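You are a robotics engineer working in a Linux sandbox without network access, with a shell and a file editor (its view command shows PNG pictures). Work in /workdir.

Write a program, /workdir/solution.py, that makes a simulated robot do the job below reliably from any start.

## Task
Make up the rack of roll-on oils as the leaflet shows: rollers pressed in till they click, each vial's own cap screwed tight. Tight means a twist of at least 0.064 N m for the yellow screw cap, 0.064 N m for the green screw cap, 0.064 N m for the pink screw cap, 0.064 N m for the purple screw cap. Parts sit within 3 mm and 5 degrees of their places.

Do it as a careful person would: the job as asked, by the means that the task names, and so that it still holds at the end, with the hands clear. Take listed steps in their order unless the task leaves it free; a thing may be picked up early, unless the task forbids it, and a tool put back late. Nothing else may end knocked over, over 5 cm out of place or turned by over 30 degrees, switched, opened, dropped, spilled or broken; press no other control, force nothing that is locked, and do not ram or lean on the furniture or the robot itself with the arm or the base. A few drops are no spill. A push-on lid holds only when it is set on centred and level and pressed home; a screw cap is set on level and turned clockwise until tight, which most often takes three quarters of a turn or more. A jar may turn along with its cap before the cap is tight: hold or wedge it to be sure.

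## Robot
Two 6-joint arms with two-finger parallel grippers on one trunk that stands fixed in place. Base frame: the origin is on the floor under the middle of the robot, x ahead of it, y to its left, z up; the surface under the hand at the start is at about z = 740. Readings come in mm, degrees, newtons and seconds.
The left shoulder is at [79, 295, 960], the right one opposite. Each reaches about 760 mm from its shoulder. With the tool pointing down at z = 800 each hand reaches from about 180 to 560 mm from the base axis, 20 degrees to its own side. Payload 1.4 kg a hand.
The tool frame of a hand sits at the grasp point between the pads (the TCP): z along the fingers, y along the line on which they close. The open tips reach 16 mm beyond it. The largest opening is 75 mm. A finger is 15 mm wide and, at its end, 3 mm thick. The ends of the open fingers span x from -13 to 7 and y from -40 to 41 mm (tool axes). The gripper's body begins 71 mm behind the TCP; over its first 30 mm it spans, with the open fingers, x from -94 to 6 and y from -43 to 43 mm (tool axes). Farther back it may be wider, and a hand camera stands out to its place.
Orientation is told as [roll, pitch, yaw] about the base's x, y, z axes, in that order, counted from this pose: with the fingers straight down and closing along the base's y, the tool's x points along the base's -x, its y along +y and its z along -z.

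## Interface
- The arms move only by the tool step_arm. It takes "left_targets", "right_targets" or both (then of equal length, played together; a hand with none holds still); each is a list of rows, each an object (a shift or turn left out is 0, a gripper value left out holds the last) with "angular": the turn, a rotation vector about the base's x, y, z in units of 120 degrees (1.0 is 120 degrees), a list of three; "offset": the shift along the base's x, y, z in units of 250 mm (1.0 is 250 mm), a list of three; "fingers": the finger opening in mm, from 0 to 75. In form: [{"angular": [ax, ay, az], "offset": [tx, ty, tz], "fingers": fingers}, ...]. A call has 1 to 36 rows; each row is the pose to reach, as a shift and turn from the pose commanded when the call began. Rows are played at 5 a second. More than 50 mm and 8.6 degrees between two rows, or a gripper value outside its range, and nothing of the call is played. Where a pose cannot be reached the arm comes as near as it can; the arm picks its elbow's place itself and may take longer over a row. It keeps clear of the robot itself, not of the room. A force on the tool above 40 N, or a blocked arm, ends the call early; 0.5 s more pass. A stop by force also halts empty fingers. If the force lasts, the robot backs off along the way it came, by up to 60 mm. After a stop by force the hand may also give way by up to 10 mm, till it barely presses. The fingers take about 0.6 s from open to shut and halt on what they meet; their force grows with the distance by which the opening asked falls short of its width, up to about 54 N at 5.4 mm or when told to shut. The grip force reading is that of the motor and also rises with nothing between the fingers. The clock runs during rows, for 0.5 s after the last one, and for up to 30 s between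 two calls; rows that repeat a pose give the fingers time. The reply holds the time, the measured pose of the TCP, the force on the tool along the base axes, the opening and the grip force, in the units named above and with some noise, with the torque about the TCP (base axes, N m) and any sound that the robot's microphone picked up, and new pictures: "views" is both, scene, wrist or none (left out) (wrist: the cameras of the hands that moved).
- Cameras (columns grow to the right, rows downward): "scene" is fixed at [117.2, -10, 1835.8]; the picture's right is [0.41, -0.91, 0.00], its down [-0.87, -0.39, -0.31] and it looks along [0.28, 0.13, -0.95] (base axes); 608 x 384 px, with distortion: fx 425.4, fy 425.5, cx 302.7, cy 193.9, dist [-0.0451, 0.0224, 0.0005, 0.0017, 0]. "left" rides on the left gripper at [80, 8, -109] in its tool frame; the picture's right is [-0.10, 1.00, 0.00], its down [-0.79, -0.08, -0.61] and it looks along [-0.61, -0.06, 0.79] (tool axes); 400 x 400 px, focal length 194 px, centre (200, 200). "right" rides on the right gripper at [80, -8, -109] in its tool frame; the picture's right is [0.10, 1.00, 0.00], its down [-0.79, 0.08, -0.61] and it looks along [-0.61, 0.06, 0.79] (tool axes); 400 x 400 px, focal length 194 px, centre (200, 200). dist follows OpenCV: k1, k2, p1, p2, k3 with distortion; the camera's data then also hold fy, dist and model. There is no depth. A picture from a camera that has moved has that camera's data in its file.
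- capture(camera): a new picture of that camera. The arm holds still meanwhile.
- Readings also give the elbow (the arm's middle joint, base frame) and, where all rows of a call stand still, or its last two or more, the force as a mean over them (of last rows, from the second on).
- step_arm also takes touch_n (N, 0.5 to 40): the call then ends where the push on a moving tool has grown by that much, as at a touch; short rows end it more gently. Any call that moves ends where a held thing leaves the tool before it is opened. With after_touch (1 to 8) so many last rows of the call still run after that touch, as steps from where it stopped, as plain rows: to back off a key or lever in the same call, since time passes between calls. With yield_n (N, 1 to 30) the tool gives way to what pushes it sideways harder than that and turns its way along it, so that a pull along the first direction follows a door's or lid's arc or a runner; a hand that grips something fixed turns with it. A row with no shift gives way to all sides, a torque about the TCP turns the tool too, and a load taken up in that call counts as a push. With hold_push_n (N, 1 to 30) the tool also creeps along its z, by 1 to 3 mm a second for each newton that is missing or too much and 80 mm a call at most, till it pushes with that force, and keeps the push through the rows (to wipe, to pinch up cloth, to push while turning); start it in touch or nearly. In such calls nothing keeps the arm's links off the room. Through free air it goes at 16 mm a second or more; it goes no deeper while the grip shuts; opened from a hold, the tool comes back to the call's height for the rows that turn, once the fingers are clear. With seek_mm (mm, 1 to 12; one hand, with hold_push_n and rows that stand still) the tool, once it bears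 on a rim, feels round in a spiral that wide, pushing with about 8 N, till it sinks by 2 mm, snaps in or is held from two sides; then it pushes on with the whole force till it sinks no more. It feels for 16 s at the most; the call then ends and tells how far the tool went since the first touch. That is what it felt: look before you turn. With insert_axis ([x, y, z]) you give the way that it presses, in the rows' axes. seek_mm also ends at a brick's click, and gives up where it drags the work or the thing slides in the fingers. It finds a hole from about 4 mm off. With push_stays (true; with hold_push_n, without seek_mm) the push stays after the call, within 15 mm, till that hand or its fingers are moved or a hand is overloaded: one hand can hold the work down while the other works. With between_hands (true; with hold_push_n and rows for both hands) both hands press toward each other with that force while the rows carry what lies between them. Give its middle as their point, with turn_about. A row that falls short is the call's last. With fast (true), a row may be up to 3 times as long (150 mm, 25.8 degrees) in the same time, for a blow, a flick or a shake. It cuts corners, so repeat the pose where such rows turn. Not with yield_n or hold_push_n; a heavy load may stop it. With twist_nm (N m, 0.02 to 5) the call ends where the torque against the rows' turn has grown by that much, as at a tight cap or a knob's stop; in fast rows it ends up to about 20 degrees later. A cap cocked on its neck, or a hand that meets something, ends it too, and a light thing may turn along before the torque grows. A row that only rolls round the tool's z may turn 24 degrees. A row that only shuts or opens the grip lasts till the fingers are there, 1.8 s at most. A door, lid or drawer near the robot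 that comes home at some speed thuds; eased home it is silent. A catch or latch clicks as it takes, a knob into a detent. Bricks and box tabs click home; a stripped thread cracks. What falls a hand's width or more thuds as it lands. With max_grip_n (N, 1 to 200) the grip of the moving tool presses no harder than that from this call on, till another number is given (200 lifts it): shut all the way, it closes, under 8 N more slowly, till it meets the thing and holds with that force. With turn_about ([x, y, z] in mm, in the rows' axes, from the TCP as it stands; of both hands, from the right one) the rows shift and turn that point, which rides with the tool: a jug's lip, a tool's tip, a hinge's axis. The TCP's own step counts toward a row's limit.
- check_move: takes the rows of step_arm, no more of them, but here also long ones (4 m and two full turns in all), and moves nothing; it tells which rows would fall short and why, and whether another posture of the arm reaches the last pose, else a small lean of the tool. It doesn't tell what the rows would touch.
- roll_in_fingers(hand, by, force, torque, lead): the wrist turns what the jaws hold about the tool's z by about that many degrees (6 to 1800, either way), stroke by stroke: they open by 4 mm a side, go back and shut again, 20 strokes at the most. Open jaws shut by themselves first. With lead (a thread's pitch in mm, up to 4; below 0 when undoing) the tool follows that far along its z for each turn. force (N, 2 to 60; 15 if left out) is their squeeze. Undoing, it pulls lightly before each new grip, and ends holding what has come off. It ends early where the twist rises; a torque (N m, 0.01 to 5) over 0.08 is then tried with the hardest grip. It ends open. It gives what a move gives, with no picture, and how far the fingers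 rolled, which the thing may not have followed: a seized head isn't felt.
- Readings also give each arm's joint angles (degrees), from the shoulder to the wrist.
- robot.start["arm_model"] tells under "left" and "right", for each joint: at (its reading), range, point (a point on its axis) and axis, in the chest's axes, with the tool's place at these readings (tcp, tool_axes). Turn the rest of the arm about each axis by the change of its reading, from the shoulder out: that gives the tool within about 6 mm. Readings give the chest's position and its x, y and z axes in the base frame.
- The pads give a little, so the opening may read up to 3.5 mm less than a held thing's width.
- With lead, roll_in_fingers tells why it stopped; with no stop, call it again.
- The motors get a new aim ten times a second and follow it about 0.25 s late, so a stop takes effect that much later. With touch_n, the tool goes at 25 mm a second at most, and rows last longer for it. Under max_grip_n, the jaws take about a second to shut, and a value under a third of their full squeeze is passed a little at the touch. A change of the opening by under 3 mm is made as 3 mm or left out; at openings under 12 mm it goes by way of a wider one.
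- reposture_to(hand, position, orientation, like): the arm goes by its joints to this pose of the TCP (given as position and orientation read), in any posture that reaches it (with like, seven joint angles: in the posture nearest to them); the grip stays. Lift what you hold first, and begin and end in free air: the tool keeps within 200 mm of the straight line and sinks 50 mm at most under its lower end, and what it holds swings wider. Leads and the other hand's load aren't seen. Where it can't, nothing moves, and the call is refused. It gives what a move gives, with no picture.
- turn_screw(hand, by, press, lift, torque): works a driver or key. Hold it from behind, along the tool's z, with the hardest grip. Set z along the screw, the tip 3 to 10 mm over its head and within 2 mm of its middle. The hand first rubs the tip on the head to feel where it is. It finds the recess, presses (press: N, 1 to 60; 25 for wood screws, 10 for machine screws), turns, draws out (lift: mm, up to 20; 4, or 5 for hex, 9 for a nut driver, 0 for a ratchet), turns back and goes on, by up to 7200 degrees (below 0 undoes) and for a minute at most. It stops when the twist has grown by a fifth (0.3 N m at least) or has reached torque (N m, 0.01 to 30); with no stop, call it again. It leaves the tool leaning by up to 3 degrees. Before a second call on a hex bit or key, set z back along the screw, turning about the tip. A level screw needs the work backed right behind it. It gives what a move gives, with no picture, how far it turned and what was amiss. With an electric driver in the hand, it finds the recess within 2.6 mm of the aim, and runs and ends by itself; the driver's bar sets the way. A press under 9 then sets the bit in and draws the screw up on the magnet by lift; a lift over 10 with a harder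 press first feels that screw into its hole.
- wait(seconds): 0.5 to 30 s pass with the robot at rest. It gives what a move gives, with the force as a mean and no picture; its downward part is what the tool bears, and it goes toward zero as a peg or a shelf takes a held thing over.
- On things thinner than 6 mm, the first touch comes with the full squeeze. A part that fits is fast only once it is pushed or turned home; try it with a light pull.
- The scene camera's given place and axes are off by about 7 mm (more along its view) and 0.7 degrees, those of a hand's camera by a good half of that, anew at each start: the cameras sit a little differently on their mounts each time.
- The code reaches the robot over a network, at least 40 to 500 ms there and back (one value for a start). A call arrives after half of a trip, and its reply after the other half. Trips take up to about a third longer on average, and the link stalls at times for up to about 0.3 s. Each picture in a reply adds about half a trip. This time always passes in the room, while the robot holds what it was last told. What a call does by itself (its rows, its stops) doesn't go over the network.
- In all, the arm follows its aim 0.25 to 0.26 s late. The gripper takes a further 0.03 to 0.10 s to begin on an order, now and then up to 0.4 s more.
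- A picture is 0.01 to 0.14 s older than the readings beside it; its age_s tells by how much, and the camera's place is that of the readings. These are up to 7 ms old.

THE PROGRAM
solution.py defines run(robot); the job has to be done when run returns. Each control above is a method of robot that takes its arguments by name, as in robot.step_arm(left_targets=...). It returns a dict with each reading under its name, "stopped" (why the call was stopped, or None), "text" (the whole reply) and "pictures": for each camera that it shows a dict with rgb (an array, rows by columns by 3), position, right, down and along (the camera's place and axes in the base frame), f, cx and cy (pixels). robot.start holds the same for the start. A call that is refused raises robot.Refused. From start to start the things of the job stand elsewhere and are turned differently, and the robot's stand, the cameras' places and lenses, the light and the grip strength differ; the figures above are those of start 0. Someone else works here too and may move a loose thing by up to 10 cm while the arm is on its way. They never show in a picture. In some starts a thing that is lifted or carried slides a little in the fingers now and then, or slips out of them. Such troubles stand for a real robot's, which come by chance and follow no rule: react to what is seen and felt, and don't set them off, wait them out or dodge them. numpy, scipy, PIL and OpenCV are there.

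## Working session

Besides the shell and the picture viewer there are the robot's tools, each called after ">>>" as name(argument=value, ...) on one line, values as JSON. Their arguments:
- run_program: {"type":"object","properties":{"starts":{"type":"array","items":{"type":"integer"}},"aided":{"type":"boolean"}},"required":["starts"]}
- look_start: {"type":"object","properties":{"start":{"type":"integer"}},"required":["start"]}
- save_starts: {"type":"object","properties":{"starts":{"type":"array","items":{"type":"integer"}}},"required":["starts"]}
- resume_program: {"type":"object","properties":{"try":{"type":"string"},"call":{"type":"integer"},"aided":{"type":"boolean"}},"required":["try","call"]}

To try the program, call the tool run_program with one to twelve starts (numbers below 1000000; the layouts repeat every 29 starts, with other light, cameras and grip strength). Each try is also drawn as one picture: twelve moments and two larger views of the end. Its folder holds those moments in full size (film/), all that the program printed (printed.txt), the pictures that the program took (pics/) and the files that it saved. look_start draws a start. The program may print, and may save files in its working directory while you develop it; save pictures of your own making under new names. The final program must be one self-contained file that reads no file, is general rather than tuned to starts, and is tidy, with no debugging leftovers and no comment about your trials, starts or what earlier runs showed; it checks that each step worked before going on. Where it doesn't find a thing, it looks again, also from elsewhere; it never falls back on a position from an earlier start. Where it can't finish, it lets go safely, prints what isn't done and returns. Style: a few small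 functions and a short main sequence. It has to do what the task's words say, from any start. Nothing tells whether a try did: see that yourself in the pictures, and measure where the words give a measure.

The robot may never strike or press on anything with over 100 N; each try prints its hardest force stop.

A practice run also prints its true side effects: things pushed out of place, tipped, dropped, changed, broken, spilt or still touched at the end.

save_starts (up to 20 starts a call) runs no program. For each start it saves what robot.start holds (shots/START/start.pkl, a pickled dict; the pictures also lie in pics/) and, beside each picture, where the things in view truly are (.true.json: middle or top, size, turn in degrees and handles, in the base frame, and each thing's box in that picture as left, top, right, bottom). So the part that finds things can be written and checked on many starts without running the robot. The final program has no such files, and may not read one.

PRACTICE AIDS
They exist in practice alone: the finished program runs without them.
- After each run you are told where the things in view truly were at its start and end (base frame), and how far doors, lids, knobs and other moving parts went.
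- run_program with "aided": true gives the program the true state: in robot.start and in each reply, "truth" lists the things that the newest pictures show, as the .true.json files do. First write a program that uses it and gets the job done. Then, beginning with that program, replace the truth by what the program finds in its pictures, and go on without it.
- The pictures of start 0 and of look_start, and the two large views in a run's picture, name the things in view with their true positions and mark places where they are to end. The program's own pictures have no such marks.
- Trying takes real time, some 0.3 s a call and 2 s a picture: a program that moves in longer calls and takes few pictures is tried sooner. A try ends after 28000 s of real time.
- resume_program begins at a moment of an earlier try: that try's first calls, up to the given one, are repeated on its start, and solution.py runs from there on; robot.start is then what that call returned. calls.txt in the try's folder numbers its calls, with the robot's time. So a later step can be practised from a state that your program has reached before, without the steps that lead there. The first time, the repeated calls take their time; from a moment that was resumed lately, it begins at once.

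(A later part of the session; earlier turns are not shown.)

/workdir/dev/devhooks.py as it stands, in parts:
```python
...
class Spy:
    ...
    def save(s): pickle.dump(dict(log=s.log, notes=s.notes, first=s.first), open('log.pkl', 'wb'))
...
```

>>> run_program(starts=[4026,4027,4028,4029,4030,4031,4032,4033,4034,4035,4036,4037], aided=false)

```text
start 4026: the program ran to its end; ended at 1520 s after 664 calls; force stops 0; side effects: none; picture: runs/049_start4026/film.png
truly, at the start (base frame, mm): bamboo base middle [495.0, 30.0, 763.0], turned -90.0 degrees; hole plate middle [631.0, 18.0, 756.0], turned -104.0 degrees; yellow oil vial middle [502.0, 343.0, 786.0], turned -55.0 degrees; green oil vial middle [522.0, 194.0, 786.0], turned 123.0 degrees; pink oil vial middle [716.0, 268.0, 772.0], turned -50.0 degrees; purple oil vial middle [438.0, 265.0, 786.0], turned -62.0 degrees; roller insert middle [647.0, -144.0, 760.0], turned 100.0 degrees; yellow screw cap middle [560.0, -189.0, 763.0], turned 120.0 degrees; roller insert middle [645.0, -186.0, 760.0], turned 60.0 degrees; green screw cap middle [661.0, -241.0, 763.0], turned -144.0 degrees; roller insert middle [525.0, -273.0, 760.0], turned 103.0 degrees; pink screw cap middle [564.0, -253.0, 763.0], turned 108.0 degrees; roller insert middle [556.0, -343.0, 748.0], turned -108.0 degrees; purple screw cap middle [395.0, -226.0, 754.0], turned -2.0 degrees; oil board middle [555.0, 30.0, 744.0], turned -90.0 degrees
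truly, at the end (base frame, mm): bamboo base middle [497.0, 33.0, 763.0], turned -91.0 degrees; hole plate middle [498.0, 33.0, 778.0], turned -91.0 degrees; yellow oil vial middle [500.0, 117.0, 792.0], turned 69.0 degrees; green oil vial middle [498.0, 62.0, 792.0], turned -163.0 degrees; pink oil vial middle [497.0, 6.0, 792.0], turned -163.0 degrees; purple oil vial middle [496.0, -51.0, 792.0], turned 12.0 degrees; roller insert middle [496.0, -51.0, 832.0], turned -110.0 degrees; yellow screw cap middle [500.0, 117.0, 833.0], turned 147.0 degrees; green screw cap middle [498.0, 62.0, 833.0], turned 156.0 degrees; pink screw cap middle [497.0, 6.0, 833.0], turned 147.0 degrees; purple screw cap middle [496.0, -51.0, 833.0], turned -48.0 degrees; oil board middle [555.0, 30.0, 744.0], turned -90.0 degrees
The rack is made up.

start 4027: the program ran to its end; ended at 1245 s after 571 calls; force stops 0; side effects: none; picture: runs/049_start4027/film.png
truly, at the start (base frame, mm): bamboo base middle [495.0, 30.0, 763.0], turned -90.0 degrees; hole plate middle [595.0, 40.0, 756.0], turned -90.0 degrees; yellow oil vial middle [439.0, 332.0, 786.0], turned -32.0 degrees; green oil vial middle [495.0, 258.0, 786.0], turned -88.0 degrees; pink oil vial middle [575.0, 222.0, 786.0], turned 119.0 degrees; purple oil vial middle [451.0, 201.0, 786.0], turned 9.0 degrees; roller insert middle [643.0, 93.0, 760.0], turned 68.0 degrees; yellow screw cap middle [565.0, -265.0, 763.0], turned 85.0 degrees; roller insert middle [669.0, -92.0, 760.0], turned -4.0 degrees; green screw cap middle [527.0, -175.0, 763.0], turned 59.0 degrees; roller insert middle [548.0, -11.0, 760.0], turned 68.0 degrees; pink screw cap middle [475.0, -150.0, 763.0], turned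 -90.0 degrees; roller insert middle [657.0, -193.0, 760.0], turned -176.0 degrees; purple screw cap middle [487.0, -267.0, 763.0], turned 113.0 degrees; oil board middle [555.0, 30.0, 744.0], turned -90.0 degrees
truly, at the end (base frame, mm): bamboo base middle [496.0, 31.0, 763.0], turned -91.0 degrees; hole plate middle [497.0, 31.0, 778.0], turned -91.0 degrees; yellow oil vial middle [498.0, 115.0, 792.0], turned 95.0 degrees; green oil vial middle [497.0, 59.0, 792.0], turned 69.0 degrees; pink oil vial middle [495.0, 3.0, 792.0], turned -92.0 degrees; purple oil vial middle [496.0, -53.0, 792.0], turned 91.0 degrees; yellow screw cap middle [498.0, 115.0, 833.0], turned 136.0 degrees; roller insert middle [496.0, -53.0, 832.0], turned 131.0 degrees; green screw cap middle [497.0, 59.0, 833.0], turned 80.0 degrees; pink screw cap middle [495.0, 3.0, 833.0], turned -66.0 degrees; purple screw cap middle [496.0, -53.0, 833.0], turned 75.0 degrees; oil board middle [555.0, 30.0, 744.0], turned -90.0 degrees
The rack is made up.

start 4028: the program ran to its end; ended at 1130 s after 522 calls; force stops 0; side effects: none; picture: runs/049_start4028/film.png
truly, at the start (base frame, mm): bamboo base middle [445.0, 80.0, 763.0], turned -90.0 degrees; hole plate middle [592.0, 125.0, 756.0], turned 82.0 degrees; yellow oil vial middle [454.0, 383.0, 786.0], turned -129.0 degrees; green oil vial middle [514.0, 185.0, 786.0], turned -111.0 degrees; pink oil vial middle [612.0, 363.0, 786.0], turned 28.0 degrees; purple oil vial middle [504.0, 235.0, 786.0], turned 8.0 degrees; roller insert middle [535.0, -45.0, 760.0], turned 82.0 degrees; yellow screw cap middle [494.0, -136.0, 763.0], turned 92.0 degrees; roller insert middle [598.0, -40.0, 760.0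], turned -78.0 degrees; green screw cap middle [522.0, 73.0, 763.0], turned -116.0 degrees; roller insert middle [519.0, 143.0, 760.0], turned -76.0 degrees; pink screw cap middle [425.0, -100.0, 763.0], turned -90.0 degrees; roller insert middle [487.0, -219.0, 760.0], turned -17.0 degrees; purple screw cap middle [425.0, -214.0, 763.0], turned 41.0 degrees; roller block middle [560.0, -148.0, 755.0], turned -90.0 degrees; oil board middle [505.0, 80.0, 744.0], turned -90.0 degrees
truly, at the end (base frame, mm): bamboo base middle [447.0, 81.0, 763.0], turned -91.0 degrees; hole plate middle [447.0, 82.0, 778.0], turned 89.0 degrees; yellow oil vial middle [448.0, 167.0, 792.0], turned 14.0 degrees; green oil vial middle [447.0, 111.0, 792.0], turned 46.0 degrees; pink oil vial middle [447.0, 55.0, 792.0], turned 147.0 degrees; purple oil vial middle [447.0, -1.0, 792.0], turned 155.0 degrees; yellow screw cap middle [448.0, 167.0, 833.0], turned 145.0 degrees; roller insert middle [447.0, -1.0, 832.0], turned 116.0 degrees; green screw cap middle [447.0, 111.0, 833.0], turned -139.0 degrees; pink screw cap middle [447.0, 55.0, 833.0], turned -75.0 degrees; purple screw cap middle [447.0, -1.0, 833.0], turned 63.0 degrees; roller block middle [560.0, -148.0, 755.0], turned -90.0 degrees; oil board middle [505.0, 80.0, 744.0], turned -90.0 degrees
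The rack is made up.

start 4029: the program ran to its end; ended at 1502 s after 667 calls; force stops 0; side effects: none; picture: runs/049_start4029/film.png
truly, at the start (base frame, mm): bamboo base middle [495.0, 30.0, 763.0], turned -90.0 degrees; hole plate middle [595.0, 40.0, 756.0], turned -90.0 degrees; yellow oil vial middle [515.0, 280.0, 786.0], turned 75.0 degrees; green oil vial middle [465.0, 265.0, 786.0], turned 125.0 degrees; pink oil vial middle [597.0, 351.0, 786.0], turned -167.0 degrees; purple oil vial middle [460.0, 188.0, 786.0], turned 46.0 degrees; roller insert middle [698.0, -39.0, 751.0], turned 179.0 degrees; yellow screw cap middle [538.0, -167.0, 763.0], turned 99.0 degrees; roller insert middle [655.0, 51.0, 760.0], turned -175.0 degrees; green screw cap middle [475.0, -132.0, 763.0], turned 64.0 degrees; roller insert middle [424.0, -120.0, 748.0], turned -179.0 degrees; pink screw cap middle [661.0, -308.0, 763.0], turned -89.0 degrees; roller insert middle [507.0, -350.0, 748.0], turned -70.0 degrees; purple screw cap middle [444.0, -263.0, 763.0], turned 60.0 degrees; oil board middle [555.0, 30.0, 744.0], turned -90.0 degrees; roller block middle [610.0, -198.0, 755.0], turned -90.0 degrees
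truly, at the end (base frame, mm): bamboo base middle [496.0, 32.0, 763.0], turned -91.0 degrees; hole plate middle [496.0, 31.0, 778.0], turned -91.0 degrees; yellow oil vial middle [496.0, 116.0, 792.0], turned -127.0 degrees; green oil vial middle [496.0, 60.0, 792.0], turned -174.0 degrees; pink oil vial middle [495.0, 3.0, 792.0], turned -34.0 degrees; purple oil vial middle [494.0, -54.0, 792.0], turned -171.0 degrees; roller insert middle [494.0, -54.0, 832.0], turned 6.0 degrees; yellow screw cap middle [496.0, 116.0, 833.0], turned 161.0 degrees; green screw cap middle [496.0, 60.0, 833.0], turned 20.0 degrees; pink screw cap middle [495.0, 3.0, 833.0], turned -9.0 degrees; purple screw cap middle [494.0, -54.0, 833.0], turned 82.0 degrees; oil board middle [555.0, 30.0, 744.0], turned -90.0 degrees; roller block middle [610.0, -198.0, 755.0], turned -90.0 degrees
The rack is made up.

start 4030: the program ran to its end; ended at 1152 s after 507 calls; force stops 0; side effects: none; picture: runs/049_start4030/film.png
truly, at the start (base frame, mm): bamboo base middle [445.0, 30.0, 763.0], turned -90.0 degrees; hole plate middle [545.0, 40.0, 756.0], turned -90.0 degrees; yellow oil vial middle [525.0, 210.0, 786.0], turned -90.0 degrees; green oil vial middle [411.0, 339.0, 786.0], turned -59.0 degrees; pink oil vial middle [600.0, 328.0, 786.0], turned -46.0 degrees; purple oil vial middle [420.0, 206.0, 786.0], turned -40.0 degrees; roller insert middle [618.0, -87.0, 760.0], turned 93.0 degrees; yellow screw cap middle [606.0, -308.0, 763.0], turned -82.0 degrees; roller insert middle [646.0, -4.0, 751.0], turned -80.0 degrees; green screw cap middle [499.0, -285.0, 763.0], turned 17.0 degrees; roller insert middle [388.0, -128.0, 760.0], turned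 17.0 degrees; pink screw cap middle [451.0, -155.0, 763.0], turned -93.0 degrees; roller insert middle [622.0, -235.0, 760.0], turned -133.0 degrees; purple screw cap middle [307.0, -231.0, 754.0], turned -36.0 degrees; oil board middle [505.0, 30.0, 744.0], turned -90.0 degrees; roller block middle [560.0, -198.0, 755.0], turned -90.0 degrees
truly, at the end (base frame, mm): bamboo base middle [447.0, 33.0, 763.0], turned -91.0 degrees; hole plate middle [447.0, 34.0, 778.0], turned -91.0 degrees; yellow oil vial middle [449.0, 118.0, 792.0], turned 74.0 degrees; green oil vial middle [447.0, 62.0, 792.0], turned 82.0 degrees; pink oil vial middle [446.0, 6.0, 792.0], turned -3.0 degrees; purple oil vial middle [444.0, -50.0, 792.0], turned 87.0 degrees; yellow screw cap middle [449.0, 118.0, 833.0], turned -38.0 degrees; roller insert middle [444.0, -50.0, 832.0], turned 37.0 degrees; green screw cap middle [447.0, 62.0, 833.0], turned 61.0 degrees; pink screw cap middle [446.0, 6.0, 833.0], turned -166.0 degrees; purple screw cap middle [444.0, -50.0, 833.0], turned -67.0 degrees; oil board middle [505.0, 30.0, 744.0], turned -90.0 degrees; roller block middle [560.0, -198.0, 755.0], turned -90.0 degrees
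The rack is made up.

start 4031: the program ran to its end; ended at 1493 s after 676 calls; force stops 0; side effects: none; picture: runs/049_start4031/film.png
truly, at the start (base frame, mm): bamboo base middle [445.0, 180.0, 763.0], turned -90.0 degrees; hole plate middle [545.0, 190.0, 756.0], turned -90.0 degrees; yellow oil vial middle [449.0, 343.0, 786.0], turned 5.0 degrees; green oil vial middle [436.0, 510.0, 786.0], turned 180.0 degrees; pink oil vial middle [560.0, 422.0, 786.0], turned -50.0 degrees; purple oil vial middle [345.0, 548.0, 754.0], turned -92.0 degrees; roller insert middle [614.0, 27.0, 760.0], turned 141.0 degrees; yellow screw cap middle [652.0, -51.0, 753.0], turned -89.0 degrees; roller insert middle [621.0, 168.0, 760.0], turned -127.0 degrees; green screw cap middle [349.0, 7.0, 753.0], turned 92.0 degrees; roller insert middle [614.0, -113.0, 760.0], turned -22.0 degrees; pink screw cap middle [506.0, -123.0, 763.0], turned 4.0 degrees; roller insert middle [656.0, -164.0, 748.0], turned 71.0 degrees; purple screw cap middle [319.0, -41.0, 754.0], turned 16.0 degrees
truly, at the end (base frame, mm): bamboo base middle [447.0, 182.0, 763.0], turned -91.0 degrees; hole plate middle [447.0, 182.0, 778.0], turned -91.0 degrees; yellow oil vial middle [447.0, 267.0, 792.0], turned 167.0 degrees; green oil vial middle [447.0, 211.0, 792.0], turned -45.0 degrees; pink oil vial middle [446.0, 155.0, 792.0], turned 83.0 degrees; purple oil vial middle [444.0, 98.0, 792.0], turned -91.0 degrees; yellow screw cap middle [447.0, 267.0, 833.0], turned 96.0 degrees; green screw cap middle [447.0, 211.0, 833.0], turned 116.0 degrees; pink screw cap middle [446.0, 155.0, 833.0], turned 32.0 degrees; purple screw cap middle [444.0, 98.0,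 833.0], turned 22.0 degrees
The rack is made up.

start 4032: the program ran to its end; ended at 1852 s after 714 calls; force stops 0; side effects: none; picture: runs/049_start4032/film.png
truly, at the start (base frame, mm): bamboo base middle [445.0, 30.0, 763.0], turned -90.0 degrees; hole plate middle [569.0, 37.0, 756.0], turned 91.0 degrees; yellow oil vial middle [409.0, 338.0, 786.0], turned 146.0 degrees; green oil vial middle [429.0, 266.0, 786.0], turned 86.0 degrees; pink oil vial middle [498.0, 257.0, 786.0], turned -155.0 degrees; purple oil vial middle [457.0, 184.0, 786.0], turned -178.0 degrees; roller insert middle [566.0, 177.0, 760.0], turned 138.0 degrees; yellow screw cap middle [657.0, -264.0, 753.0], turned -80.0 degrees; roller insert middle [646.0, 35.0, 751.0], turned -116.0 degrees; green screw cap middle [348.0, -157.0, 753.0], turned 101.0 degrees; roller insert middle [509.0, -146.0, 760.0], turned 33.0 degrees; pink screw cap middle [353.0, 164.0, 753.0], turned -96.0 degrees; roller insert middle [503.0, -282.0, 760.0], turned -168.0 degrees; purple screw cap middle [373.0, -331.0, 753.0], turned 143.0 degrees; oil board middle [505.0, 30.0, 744.0], turned -90.0 degrees; roller block middle [560.0, -198.0, 755.0], turned -90.0 degrees
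truly, at the end (base frame, mm): bamboo base middle [446.0, 32.0, 763.0], turned -91.0 degrees; hole plate middle [446.0, 33.0, 778.0], turned 89.0 degrees; yellow oil vial middle [447.0, 118.0, 792.0], turned -67.0 degrees; green oil vial middle [446.0, 62.0, 792.0], turned -118.0 degrees; pink oil vial middle [445.0, 5.0, 792.0], turned -104.0 degrees; purple oil vial middle [443.0, -50.0, 792.0], turned -53.0 degrees; yellow screw cap middle [447.0, 118.0, 833.0], turned 69.0 degrees; green screw cap middle [446.0, 62.0, 833.0], turned -47.0 degrees; pink screw cap middle [445.0, 5.0, 833.0], turned 7.0 degrees; purple screw cap middle [443.0, -50.0, 833.0], turned 160.0 degrees; oil board middle [505.0, 30.0, 744.0], turned -90.0 degrees; roller block middle [560.0, -198.0, 755.0], turned -90.0 degrees
Trouble: the left arm was stopped: stopped in row 5 (left hand): the held thing left the tool; the commanded pose is now the measured one.
Trouble: the left arm was stopped: stopped in row 5 (left hand): the held thing left the tool; the commanded pose is now the measured one.
The rack is made up.

start 4033: the program ran to its end; ended at 1631 s after 657 calls; force stops 0; side effects: none; picture: runs/049_start4033/film.png
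truly, at the start (base frame, mm): bamboo base middle [445.0, 80.0, 763.0], turned -90.0 degrees; hole plate middle [545.0, 90.0, 756.0], turned -90.0 degrees; yellow oil vial middle [457.0, 285.0, 786.0], turned -123.0 degrees; green oil vial middle [397.0, 307.0, 786.0], turned -122.0 degrees; pink oil vial middle [619.0, 328.0, 786.0], turned -16.0 degrees; purple oil vial middle [390.0, 359.0, 786.0], turned 102.0 degrees; roller insert middle [612.0, 43.0, 760.0], turned 67.0 degrees; yellow screw cap middle [460.0, -177.0, 763.0], turned 11.0 degrees; roller insert middle [648.0, -70.0, 751.0], turned -179.0 degrees; green screw cap middle [659.0, -231.0, 753.0], turned -86.0 degrees; roller insert middle [479.0, -119.0, 760.0], turned -173.0 degrees; pink screw cap middle [506.0, -231.0, 763.0], turned -34.0 degrees; roller insert middle [640.0, -146.0, 748.0], turned 75.0 degrees; purple screw cap middle [302.0, -128.0, 754.0], turned 56.0 degrees; oil board middle [505.0, 80.0, 744.0], turned -90.0 degrees; roller block middle [560.0, -148.0, 755.0], turned -90.0 degrees
truly, at the end (base frame, mm): bamboo base middle [447.0, 82.0, 763.0], turned -91.0 degrees; hole plate middle [447.0, 83.0, 778.0], turned -91.0 degrees; yellow oil vial middle [447.0, 168.0, 792.0], turned 12.0 degrees; green oil vial middle [446.0, 111.0, 792.0], turned 0.0 degrees; pink oil vial middle [445.0, 56.0, 792.0], turned 88.0 degrees; purple oil vial middle [445.0, 0.0, 792.0], turned -147.0 degrees; yellow screw cap middle [447.0, 168.0, 833.0], turned 48.0 degrees; green screw cap middle [446.0, 111.0, 833.0], turned 15.0 degrees; pink screw cap middle [445.0, 56.0, 833.0], turned -21.0 degrees; purple screw cap middle [445.0, 0.0, 833.0], turned 53.0 degrees; oil board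 middle [505.0, 80.0, 744.0], turned -90.0 degrees; roller block middle [560.0, -148.0, 755.0], turned -90.0 degrees
Trouble: the plate does not drop into the base.
The rack is made up.

start 4034: the program ran to its end; ended at 1616 s after 619 calls; force stops 0; side effects: none; picture: runs/049_start4034/film.png
truly, at the start (base frame, mm): bamboo base middle [441.0, 169.0, 763.0], turned 100.0 degrees; hole plate middle [545.0, 190.0, 756.0], turned -90.0 degrees; yellow oil vial middle [342.0, 391.0, 754.0], turned -89.0 degrees; green oil vial middle [456.0, 518.0, 786.0], turned 36.0 degrees; pink oil vial middle [604.0, 452.0, 786.0], turned -60.0 degrees; purple oil vial middle [339.0, 287.0, 754.0], turned 95.0 degrees; roller insert middle [668.0, -8.0, 748.0], turned 37.0 degrees; yellow screw cap middle [652.0, -159.0, 753.0], turned 76.0 degrees; roller insert middle [602.0, 203.0, 760.0], turned 161.0 degrees; green screw cap middle [490.0, 5.0, 763.0], turned -90.0 degrees; roller insert middle [488.0, -128.0, 760.0], turned -176.0 degrees; pink screw cap middle [413.0, 0.0, 763.0], turned -135.0 degrees; roller insert middle [634.0, -97.0, 751.0], turned 94.0 degrees; purple screw cap middle [380.0, -205.0, 754.0], turned 33.0 degrees; oil board middle [505.0, 180.0, 744.0], turned -90.0 degrees
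truly, at the end (base frame, mm): bamboo base middle [442.0, 169.0, 763.0], turned 100.0 degrees; hole plate middle [442.0, 169.0, 778.0], turned -80.0 degrees; yellow oil vial middle [456.0, 87.0, 792.0], turned -43.0 degrees; green oil vial middle [446.0, 142.0, 792.0], turned 159.0 degrees; pink oil vial middle [438.0, 196.0, 792.0], turned 94.0 degrees; purple oil vial middle [427.0, 252.0, 792.0], turned 134.0 degrees; yellow screw cap middle [456.0, 87.0, 833.0], turned -151.0 degrees; green screw cap middle [446.0, 142.0, 833.0], turned -95.0 degrees; pink screw cap middle [438.0, 196.0, 833.0], turned -109.0 degrees; purple screw cap middle [427.0, 252.0, 833.0], turned 64.0 degrees; oil board middle [505.0, 180.0, 744.0], turned -90.0 degrees
The rack is made up.

start 4035: the program ran to its end; ended at 1452 s after 616 calls; force stops 0; side effects: none; picture: runs/049_start4035/film.png
truly, at the start (base frame, mm): bamboo base middle [452.0, 197.0, 763.0], turned 103.0 degrees; hole plate middle [584.0, 273.0, 756.0], turned -86.0 degrees; yellow oil vial middle [339.0, 457.0, 754.0], turned 90.0 degrees; green oil vial middle [436.0, 378.0, 786.0], turned 12.0 degrees; pink oil vial middle [532.0, 548.0, 777.0], turned -10.0 degrees; purple oil vial middle [419.0, 515.0, 786.0], turned 175.0 degrees; roller insert middle [514.0, 10.0, 758.0], turned -137.0 degrees; yellow screw cap middle [521.0, -192.0, 753.0], turned -166.0 degrees; roller insert middle [606.0, -18.0, 760.0], turned 81.0 degrees; green screw cap middle [465.0, -111.0, 763.0], turned 10.0 degrees; roller insert middle [651.0, -47.0, 748.0], turned -113.0 degrees; pink screw cap middle [505.0, -64.0, 763.0], turned -47.0 degrees; roller insert middle [461.0, -43.0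, 760.0], turned -81.0 degrees; purple screw cap middle [333.0, -23.0, 754.0], turned -145.0 degrees; oil board middle [505.0, 180.0, 744.0], turned -90.0 degrees; roller block middle [560.0, -48.0, 755.0], turned -90.0 degrees
truly, at the end (base frame, mm): bamboo base middle [453.0, 200.0, 763.0], turned 102.0 degrees; hole plate middle [452.0, 201.0, 778.0], turned -78.0 degrees; yellow oil vial middle [470.0, 119.0, 792.0], turned -128.0 degrees; green oil vial middle [458.0, 174.0, 792.0], turned 174.0 degrees; pink oil vial middle [445.0, 229.0, 792.0], turned 130.0 degrees; purple oil vial middle [433.0, 283.0, 792.0], turned -35.0 degrees; yellow screw cap middle [470.0, 119.0, 833.0], turned 39.0 degrees; green screw cap middle [458.0, 174.0, 833.0], turned 37.0 degrees; pink screw cap middle [445.0, 229.0, 833.0], turned -18.0 degrees; purple screw cap middle [433.0, 283.0, 833.0], turned -93.0 degrees; oil board middle [505.0, 180.0, 744.0], turned -90.0 degrees; roller block middle [560.0, -48.0, 755.0], turned -90.0 degrees
The rack is made up.

start 4036: the program ran to its end; ended at 1317 s after 609 calls; force stops 0; side effects: none; picture: runs/049_start4036/film.png
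truly, at the start (base frame, mm): bamboo base middle [445.0, -20.0, 763.0], turned -90.0 degrees; hole plate middle [545.0, -10.0, 756.0], turned -90.0 degrees; yellow oil vial middle [479.0, 193.0, 786.0], turned -89.0 degrees; green oil vial middle [400.0, 194.0, 786.0], turned -77.0 degrees; pink oil vial middle [554.0, 255.0, 786.0], turned 4.0 degrees; purple oil vial middle [340.0, -32.0, 754.0], turned -90.0 degrees; roller insert middle [644.0, -145.0, 751.0], turned 65.0 degrees; yellow screw cap middle [465.0, -288.0, 763.0], turned 43.0 degrees; roller insert middle [610.0, -114.0, 760.0], turned 89.0 degrees; green screw cap middle [386.0, -196.0, 763.0], turned 113.0 degrees; roller insert middle [591.0, -313.0, 760.0], turned 56.0 degrees; pink screw cap middle [442.0, -195.0, 763.0], turned 38.0 degrees; roller insert middle [516.0, -199.0, 760.0], turned 78.0 degrees; purple screw cap middle [444.0, -342.0, 763.0], turned 60.0 degrees; oil board middle [505.0, -20.0, 744.0], turned -90.0 degrees; roller block middle [560.0, -248.0, 755.0], turned -90.0 degrees
truly, at the end (base frame, mm): bamboo base middle [446.0, -20.0, 763.0], turned -91.0 degrees; hole plate middle [446.0, -20.0, 778.0], turned -91.0 degrees; yellow oil vial middle [447.0, 65.0, 792.0], turned 80.0 degrees; green oil vial middle [446.0, 9.0, 792.0], turned 55.0 degrees; pink oil vial middle [445.0, -48.0, 792.0], turned 116.0 degrees; purple oil vial middle [444.0, -104.0, 792.0], turned 92.0 degrees; yellow screw cap middle [447.0, 65.0, 833.0], turned 92.0 degrees; green screw cap middle [446.0, 9.0, 833.0], turned 112.0 degrees; roller insert middle [446.0, 9.0, 832.0], turned -111.0 degrees; pink screw cap middle [445.0, -48.0, 833.0], turned 29.0 degrees; purple screw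 cap middle [444.0, -104.0, 833.0], turned 77.0 degrees; oil board middle [505.0, -20.0, 744.0], turned -90.0 degrees; roller block middle [560.0, -248.0, 755.0], turned -90.0 degrees
Trouble: the green vial is no longer where it was.
Trouble: the green vial is no longer where it was.
The rack is made up.

start 4037: the program ran to its end; ended at 1478 s after 679 calls; force stops 0; side effects: none; picture: runs/049_start4037/film.png
truly, at the start (base frame, mm): bamboo base middle [395.0, 86.0, 763.0], turned 104.0 degrees; hole plate middle [545.0, -10.0, 756.0], turned -90.0 degrees; yellow oil vial middle [510.0, 157.0, 786.0], turned -78.0 degrees; green oil vial middle [476.0, 245.0, 786.0], turned 12.0 degrees; pink oil vial middle [562.0, 219.0, 786.0], turned 92.0 degrees; purple oil vial middle [427.0, 362.0, 754.0], turned 2.0 degrees; roller insert middle [599.0, -128.0, 760.0], turned 159.0 degrees; yellow screw cap middle [502.0, -329.0, 763.0], turned 45.0 degrees; roller insert middle [602.0, 81.0, 760.0], turned -103.0 degrees; green screw cap middle [552.0, -389.0, 753.0], turned 0.0 degrees; roller insert middle [475.0, -262.0, 760.0], turned 89.0 degrees; pink screw cap middle [651.0, -292.0, 753.0], turned -92.0 degrees; roller insert middle [400.0, -201.0, 760.0], turned 156.0 degrees; purple screw cap middle [288.0, -303.0, 754.0], turned 95.0 degrees; oil board middle [505.0, -20.0, 744.0], turned -90.0 degrees; roller block middle [560.0, -248.0, 755.0], turned -90.0 degrees
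truly, at the end (base frame, mm): bamboo base middle [420.0, 85.0, 763.0], turned 93.0 degrees; hole plate middle [420.0, 85.0, 778.0], turned -87.0 degrees; yellow oil vial middle [424.0, 2.0, 792.0], turned 56.0 degrees; pink oil vial middle [417.0, 114.0, 792.0], turned -92.0 degrees; purple oil vial middle [414.0, 170.0, 792.0], turned 134.0 degrees; yellow screw cap middle [424.0, 2.0, 833.0], turned 73.0 degrees; green screw cap middle [421.0, 58.0, 833.0], turned -176.0 degrees; pink screw cap middle [417.0, 114.0, 833.0], turned 121.0 degrees; purple screw cap middle [414.0, 170.0, 833.0], turned 153.0 degrees; oil board middle [505.0, -20.0, 744.0], turned -90.0 degrees; roller block middle [560.0, -248.0, 755.0], turned -90.0 degrees
Trouble: the roller is no longer where it was.
The rack is made up.
```

```bash
cd /workdir; for s in 048_start4015 049_start4032 049_start4033 049_start4036 048_start4017; do echo $s; grep reposture runs/$s/calls.txt | awk 'NR>4 && NR%2==1{printf "%s@%s ", $1,$2}'; echo; ls runs/$s/pics/*.png | wc -l; ls runs/$s/pics/*.png | xargs -n1 basename | tr '\n' ' ' | cut -c1-900; echo; done
```

```text
048_start4015

135
000_left.png 000_right.png 000_scene.png 012_left.png 015_left.png 017_left.png 020_left.png 022_left.png 025_left.png 027_left.png 032_right.png 034_right.png 037_right.png 039_right.png 042_right.png 044_right.png 046_right.png 052_left.png 054_left.png 062_left.png 064_left.png 067_left.png 075_left.png 077_left.png 083_left.png 085_left.png 088_left.png 096_left.png 098_left.png 100_left.png 107_left.png 109_left.png 111_left.png 119_left.png 121_left.png 123_left.png 129_left.png 131_left.png 133_left.png 144_left.png 146_left.png 151_right.png 156_left.png 160_right.png 162_right.png 168_right.png 175_right.png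 178_left.png 181_left.png 183_left.png 185_left.png 191_left.png 197_left.png 199_left.png 205_left.png 207_left.png 209_left.png 216_left.png 218_left.png 220_left.png 226_left.png 228_left.png 230_left.png 241_left.png 243_left.png 248_left.png 250_left.png 253_left.png 26

049_start4032
106@233.6 151@330.8 
176
000_left.png 000_right.png 000_scene.png 012_left.png 015_left.png 017_left.png 020_left.png 023_left.png 025_left.png 028_left.png 032_right.png 034_right.png 037_right.png 039_right.png 042_right.png 044_right.png 047_right.png 052_left.png 054_left.png 060_left.png 063_left.png 065_left.png 074_left.png 076_left.png 082_left.png 085_left.png 087_left.png 095_left.png 097_left.png 099_left.png 105_left.png 107_left.png 110_left.png 117_left.png 119_left.png 122_left.png 128_left.png 138_left.png 140_left.png 142_left.png 145_left.png 147_left.png 149_left.png 151_left.png 155_right.png 157_right.png 159_right.png 161_right.png 164_right.png 166_right.png 168_right.png 172_left.png 174_left.png 188_left.png 191_left.png 193_left.png 195_left.png 198_right.png 201_right.png 203_right.png 205_right.png 207_right.png 209_right.png 213_left.png 215_left.png 220_left.png 223_left.png 225_lef

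049_start4033
78@178.8 
160
000_left.png 000_right.png 000_scene.png 012_left.png 015_left.png 017_left.png 020_left.png 023_left.png 025_left.png 028_left.png 032_right.png 034_right.png 037_right.png 039_right.png 042_right.png 044_right.png 047_right.png 052_left.png 054_left.png 060_left.png 063_left.png 065_left.png 072_left.png 074_left.png 081_left.png 083_left.png 090_left.png 092_left.png 111_left.png 113_left.png 115_left.png 118_left.png 120_left.png 123_left.png 125_left.png 128_right.png 131_right.png 133_right.png 135_right.png 138_right.png 140_right.png 142_right.png 146_left.png 148_left.png 154_left.png 156_left.png 158_left.png 165_left.png 167_left.png 173_left.png 175_left.png 177_left.png 184_left.png 186_left.png 188_left.png 194_left.png 196_left.png 198_left.png 205_left.png 207_left.png 209_left.png 215_left.png 217_left.png 219_left.png 226_left.png 228_left.png 230_left.png 235_left.png 

049_start4036
88@163.6 135@248.4 
156
000_left.png 000_right.png 000_scene.png 012_left.png 015_left.png 017_left.png 020_left.png 022_left.png 025_left.png 027_left.png 031_right.png 033_right.png 036_right.png 038_right.png 041_right.png 043_right.png 045_right.png 048_right.png 050_right.png 056_right.png 059_right.png 061_right.png 070_left.png 072_left.png 079_left.png 081_left.png 083_left.png 091_left.png 093_left.png 096_left.png 098_left.png 100_left.png 103_left.png 113_left.png 115_left.png 118_left.png 120_left.png 122_left.png 125_left.png 127_left.png 130_right.png 133_right.png 135_right.png 137_right.png 140_right.png 142_right.png 144_right.png 148_left.png 150_left.png 152_left.png 155_left.png 157_left.png 167_left.png 169_left.png 172_left.png 174_left.png 176_left.png 179_right.png 182_right.png 184_right.png 186_right.png 188_right.png 190_right.png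 194_left.png 196_left.png 201_left.png 204_left.png 20

048_start4017
286@671.3 338@789.3 384@903.9 
202
000_left.png 000_right.png 000_scene.png 012_left.png 015_left.png 017_left.png 020_left.png 023_left.png 025_left.png 028_left.png 032_right.png 034_right.png 037_right.png 039_right.png 042_right.png 044_right.png 047_right.png 052_left.png 054_left.png 060_left.png 063_left.png 065_left.png 074_left.png 076_left.png 082_left.png 085_left.png 087_left.png 095_left.png 097_left.png 099_left.png 105_left.png 108_left.png 110_left.png 117_left.png 120_left.png 122_left.png 128_left.png 130_left.png 132_left.png 140_left.png 142_left.png 144_left.png 147_left.png 149_left.png 151_left.png 157_left.png 164_left.png 168_right.png 170_right.png 174_left.png 176_left.png 181_left.png 190_right.png 192_right.png 197_right.png 199_right.png 201_right.png 208_right.png 210_right.png 212_right.png 216_left.png 218_left.png 220_left.png 226_left.png 228_left.png 230_left.png 242_left.png 244_left.p
```

View /workdir/runs/049_start4032/film.png

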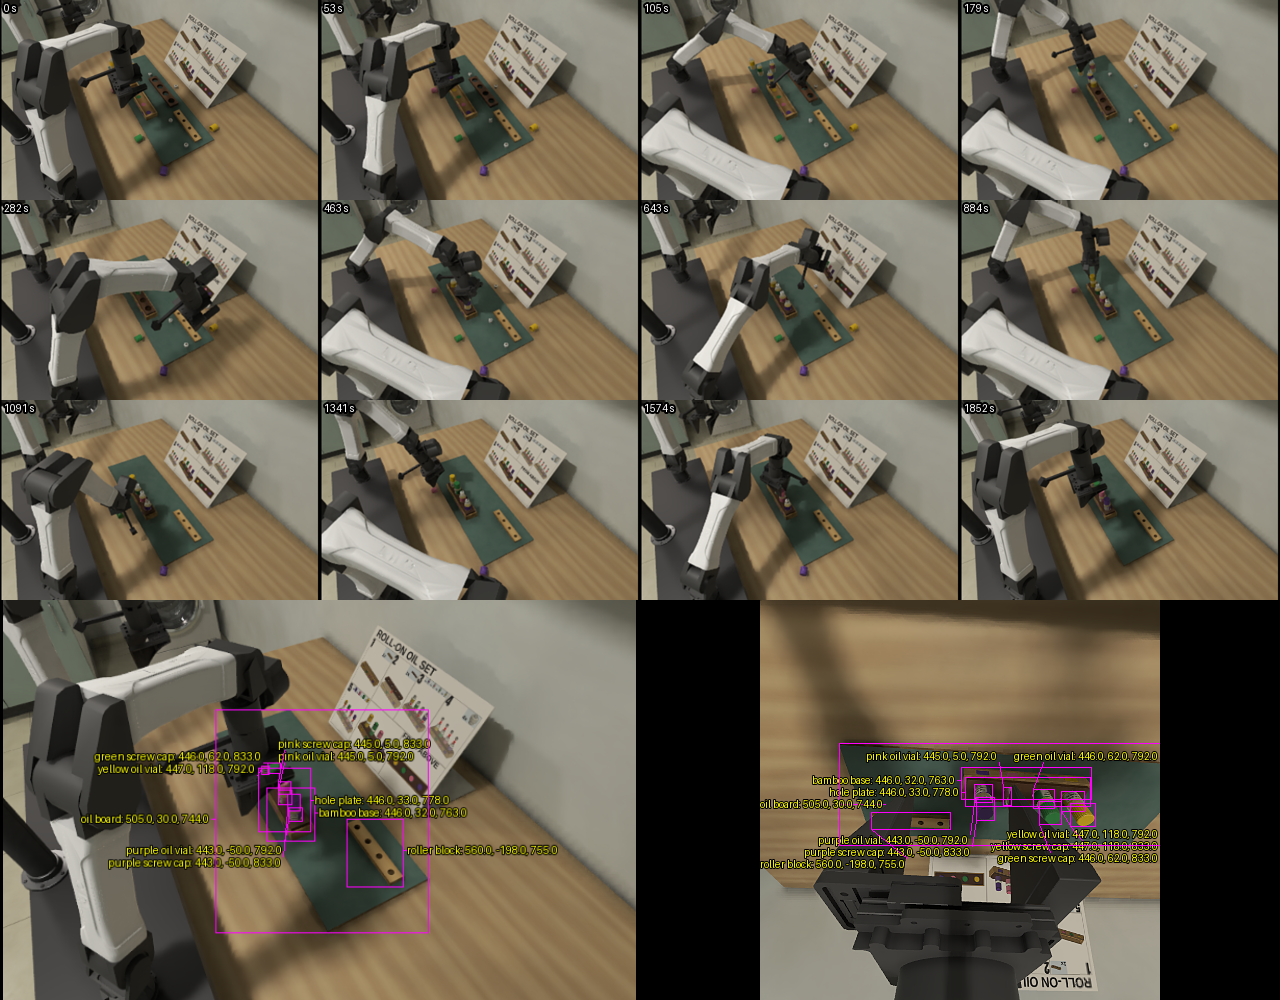

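```bash
cd /workdir/runs; ls 048_start4015/pics/*.png | xargs -n1 basename | tail -22 | tr '\n' ' '; python3 -c "
from PIL import Image, ImageDraw
import glob,os
last=sorted(glob.glob('048_start4015/pics/*left.png'))
fs=['049_start4032/pics/128_left.png','049_start4032/pics/138_left.png','049_start4032/pics/174_left.png','049_start4032/pics/188_left.png',
'049_start4033/pics/063_left.png','049_start4033/pics/074_left.png','049_start4033/pics/092_left.png','049_start4033/pics/113_left.png',
last[-12],last[-8],last[-5],last[-1]]
c=Image.new('RGB',(1600,1200))
for k,f in enumerate(fs):
    a=Image.open(f).convert('RGB'); ImageDraw.Draw(a).text((4,4),f[9:13]+' '+os.path.basename(f),fill=(255,255,0)); c.paste(a,(k%4*400,k//4*400))
c.save('/workdir/dev/chk.png')"
```

```text
476_left.png 478_left.png 480_left.png 519_left.png 523_right.png 525_right.png 530_right.png 532_right.png 534_right.png 545_right.png 549_left.png 551_left.png 589_left.png 592_right.png 594_right.png 600_right.png 602_right.png 604_right.png 609_right.png 612_left.png 614_left.png 653_left.png 
```

View /workdir/dev/chk.png

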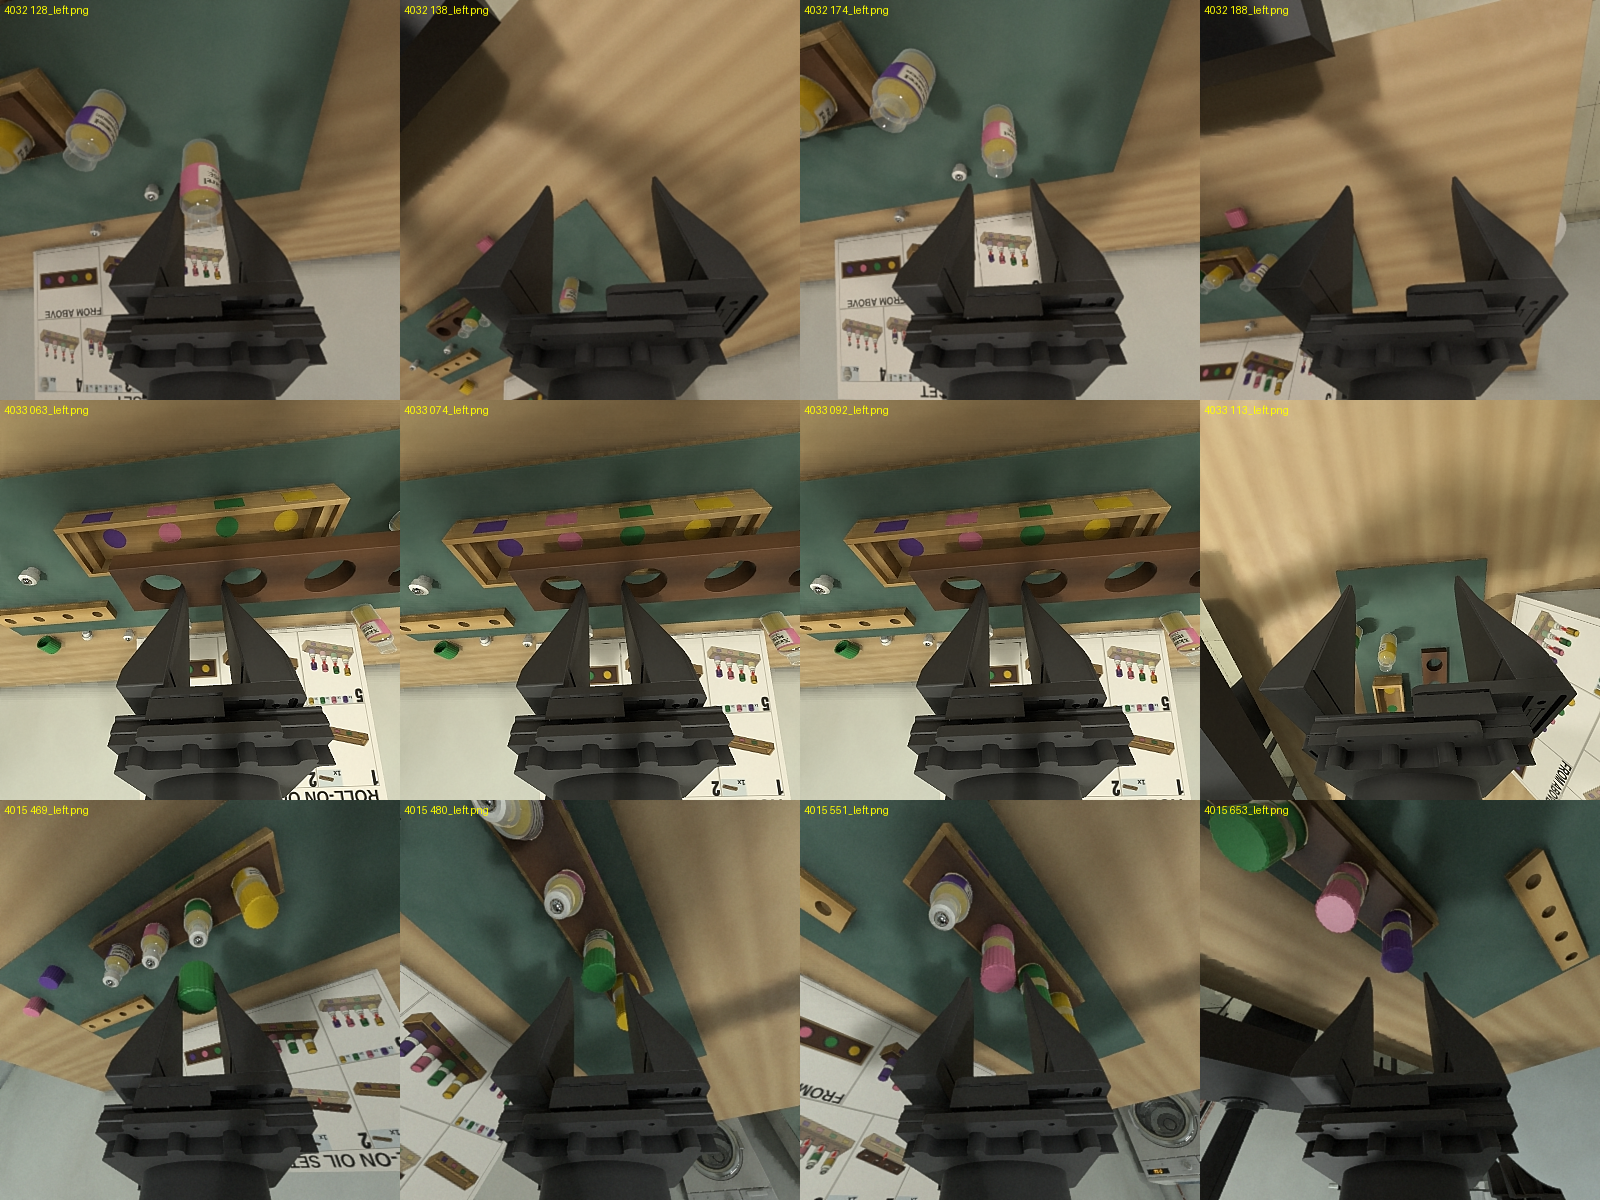

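```bash
cd /workdir/runs; python3 -c "
from PIL import Image, ImageDraw
import glob,os
fs=['000_scene','025_left','028_left','044_right','047_right','052_left','054_left','060_left','123_left','142_right','146_left','148_left']
c=Image.new('RGB',(1600,1200))
for k,f in enumerate(fs):
    a=Image.open('049_start4033/pics/'+f+'.png').convert('RGB'); a.thumbnail((400,400)); ImageDraw.Draw(a).text((4,4),f,fill=(255,255,0)); c.paste(a,(k%4*400,k//4*400))
c.save('/workdir/dev/chk.png')"; cd ../dev; cat src/40_*.py | sed -n '156,330p'
```

```text
    def moved(self, side, q):
        """The joints' play is forgotten as the arm moves on."""
        travel = np.abs(q - self.last_q.get(side, q + 90))
        kept = np.ones(len(self.state))
        index = self.index[side, 'play']
        kept[index] = np.exp(-travel / 2 - travel.max() / 30)
        self.state *= kept
        self.covariance *= np.outer(kept, kept)
        self.covariance[index, index] += (1 - kept[index] ** 2) * np.square(ARM_TERMS['play'][1])
        self.last_q[side] = q

    def place(self, picture, margin=2):
        tool = self.tool(picture.side, picture.q, picture.levers)
        picture.place(tool, tool @ self.mount(picture.side), margin)

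    def views(self, picture, owners, state):
        """The picture's camera in the frame of each owner."""
        mount = self.mount(picture.side, state)
        camera = self.tool(picture.side, picture.q, picture.levers, state) @ mount
        return {owner: mount if owner == 'tool' else inverse(self.box(owner, state)) @ camera for owner in owners}

    def match(self, picture, owners, span):
        """For each owner: its edge points that were found in the picture, their pixels and normals."""
        views, matches = self.views(picture, owners, self.state), []
        for owner, view in views.items():
            eye = view[:3, 3]
            groups = [finger_edges(picture.opening) if owner == 'tool' else box_edges(owner, eye, self.plate_seated)]
            if owner == 'base':
                groups += [plate_edges(eye)] if self.plate_seated else [dot_edges(colour, eye) for colour in COLOURS]
            for edges in groups:
                pixels = project(view, edges.points)
                shown = ((pixels > 4) & (pixels < PIXELS - 5)).all(1)
                if shown.sum() < 2:
                    continue
                points, pixels = edges.points[shown], pixels[shown]
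                normals = unit(project(view, points + 0.1 * edges.along[shown]) - pixels) @ [[0, -1], [1, 0]]
                normals *= np.sign(((project(view, points + 0.1 * edges.toward[shown]) - pixels) * normals).sum(1))[:, None]
                found, sound = find_edges(picture, picture.layers[edges.layer], pixels, normals, span)
                if owner != 'tool':
                    sound &= sample(picture.free, found) > 0.99
                matches.append((owner, points[sound], found[sound], normals[sound]))
        return matches

    def misfit(self, picture, matches, state):
        views = self.views(picture, {owner for owner, *_ in matches}, state)
        return np.concatenate([np.zeros(0)] + [((project(views[owner], points) - found) * normals).sum(1)
                                               for owner, points, found, normals in matches])

    def solve(self, prior, measures, scale):
        """One robust Gauss-Newton step on measures, each a function of the state and the indices that it uses."""
        information = np.linalg.inv(self.covariance)
        gradient = information @ (self.state - prior)
        for measure, used in measures:
            misfit = measure(self.state)
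            slopes = np.array([measure(self.state + 1e-3 * np.eye(len(self.state))[k]) - misfit for k in used]) * 1e3
            weighted = slopes / (1 + (misfit / scale) ** 2) ** 2 / (2 * scale) ** 2
            information[np.ix_(used, used)] += weighted @ slopes.T
            gradient[used] += weighted @ misfit
        self.state = self.state - np.linalg.solve(information, gradient)
        return np.linalg.inv(information)

    def used(self, side, owners):
        return np.concatenate([self.index[side, name] for name in ARM_TERMS] + [self.index[o] for o in owners if o != 'tool'])

    def learn(self, picture, owners, spans=(6, 3, 2)):
        """Takes in a picture. Tells for each box how many edge points fit along its sides and at its ends."""
        self.moved(picture.side, picture.q)
        prior = self.state.copy()
        for span in spans:
            self.place(picture, int(span / 2) + 2)
            matches = self.match(picture, owners, span)
            measure = (lambda state: self.misfit(picture, matches, state), self.used(picture.side, owners))
            covariance = self.solve(prior, [measure], span / 3)
        self.covariance = (covariance + covariance.T) / 2
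        self.place(picture)
        support = {name: np.zeros(2) for name in BOXES}
        for match in matches:
            if match[0] in BOXES:
                at_end = np.abs(match[1][np.abs(self.misfit(picture, [match], self.state)) < 1, 0]) > BOXES[match[0]][0] - 8
                support[match[0]] += (~at_end).sum(), at_end.sum()
        return support

    def find_fingers(self, pictures):
        """Finds where a camera sits from the open fingers, which alone stay sharp in the mean of its pictures."""
        last = pictures[-1]
        mean = Picture(last.side, np.mean([picture.rgb for picture in pictures], 0), last.q, last.opening, last.cast)
        edges, shifts = finger_edges(last.opening), combinations(*[np.arange(-21, 21.1, 1.5)] * 3)
        points, mount = edges.points - shifts[:, None], camera_mount(last.side)
        inner, outer = (sample(mean.light, project(mount, points + step * edges.toward)) for step in (1, -1))
        self.state[self.index[last.side, 'mount'][:3]] = shifts[np.argmax(np.minimum(outer - inner, 0.5).sum(1))]
        self.learn(mean, ['tool'], (4, 2, 2))

    def find_board(self, pictures):
        """A first rough calibration that lays the green area's outline in all pictures on one rectangle."""
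        for picture in pictures:
            self.place(picture, 12)
        green, wood = (mosaic(pictures, BOARD_Z, layer) for layer in ('board', 'wood'))
        place, score = best_place([(green - wood, patch(340, 120)), (wood - green, patch(380, 160) - patch(340, 120))],
                                  range(-105, -74, 3))
        if score < 0.5:
            raise Trouble('the board is not in view')
        self.set_box('board', place, UNKNOWN_PLACE)
        outlines = [board_outline(picture, self.box('board')) for picture in pictures]

        def off_outline(picture, outline):
            def measure(state):
                points = on_level(self.views(picture, ['board'], state)['board'], outline, BOARD_Z)
                return (np.abs(points[:, :2]) - BOXES['board'][:2]).max(1)
            return measure, self.used(picture.side, ['board'])

        prior = self.state.copy()
        for scale in (40, 25, 15, 8, 5, 3, 2):
            self.solve(prior, [off_outline(p, o) for p, o in zip(pictures, outlines)], scale)


def board_outline(picture, board):
    """Pixels on the outer border of the board's colour."""
    green = cv2.morphologyEx(((picture.layers['board'] > 0.5) * picture.free).astype(np.uint8), cv2.MORPH_OPEN, np.ones((5, 5)))
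    contours = cv2.findContours(green, cv2.RETR_EXTERNAL, cv2.CHAIN_APPROX_NONE)[0]
    contours = [c[:, 0] for c in contours if cv2.contourArea(c) > 400]
    view = inverse(board) @ picture.camera
    contours = [c for c in contours if (np.abs(on_level(view, c, BOARD_Z)[:, :2]) < (400, 180)).all(1).mean() > 0.8]
    if not contours:
        return np.zeros((0, 2))
    pixels = np.concatenate(contours)
    hull = np.zeros_like(green)
    paint(hull, pixels)
    outer = grow(1 - hull, 2) * (1 - grow(np.pad(1 - picture.free[1:-1, 1:-1], 1, constant_values=1), 4))
    return pixels[outer[pixels[:, 1], pixels[:, 0]] > 0][::4].astype(float)


# ---------------------------------------------------------------- finding the boxes

CELL = 3.0
GRID = np.stack(np.meshgrid(np.arange(180, 800, CELL), np.arange(-560, 700, CELL)), -1)


def mosaic(pictures, z, layer):
    """A layer as it would look from above if all lay at the height z; near and steep views count most."""
    points = np.dstack([GRID, np.full(GRID.shape[:2], z)])
    total, weights = 0, 0.02
    for picture in pictures:
        pixels = project(picture.camera, points)
        weight = sample(picture.free, pixels) * unit(picture.camera[:3, 3] - points)[..., 2] ** 4
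        total, weights = total + weight * sample(picture.layers[layer], pixels), weights + weight
    return (total / weights).astype(np.float32)


def patch(half_length, half_width, x=0.0):
    """A rectangle on a square grid, with its length along the columns."""
    along, across = np.meshgrid(*[np.arange(-135, 136) * CELL] * 2)
    return (ramp(np.abs(along - x) - half_length, 1.5, -1.5) * ramp(np.abs(across) - half_width, 1.5, -1.5)).astype(np.float32)


def best_place(pairs, headings, allowed=True):
    """The x, y and heading at which mosaics have the highest means over their patches, and the sum of these means."""
    reach = 1 + int(max(np.hypot(*(np.argwhere(shape) - 135).T).max() for _, shape in pairs))
    best = (None, -np.inf)
    for heading in headings:
        matrix = cv2.getRotationMatrix2D((135, 135), -heading, 1) + [[0, 0, reach - 135]] * 2
        score = sum(cv2.filter2D(image, -1, cv2.warpAffine(shape, matrix, (2 * reach + 1,) * 2) / shape.sum(),
                                 borderType=cv2.BORDER_CONSTANT) for image, shape in pairs)
        cell = np.unravel_index(np.argmax(np.where(allowed, score, -9)), score.shape)
        if score[cell] > best[1]:
            best = ((*GRID[cell], heading), score[cell])
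    return best


def search_box(calibration, name, pictures):
    """The rough place of the base, the plate or the block, and how well the pictures agree with it."""
    length, width, foot, top = BOXES[name]
    level = 0.4 * foot + 0.6 * top
    green, own = mosaic(pictures, level, 'board'), mosaic(pictures, level, 'plate' if name == 'plate' else 'wood')
    surround = patch(length + 14, width + 14) - patch(length + 3, width + 3)
    pairs = [(own - green, patch(length, width)), (0.5 * green - 0.5 * own, surround)]
```

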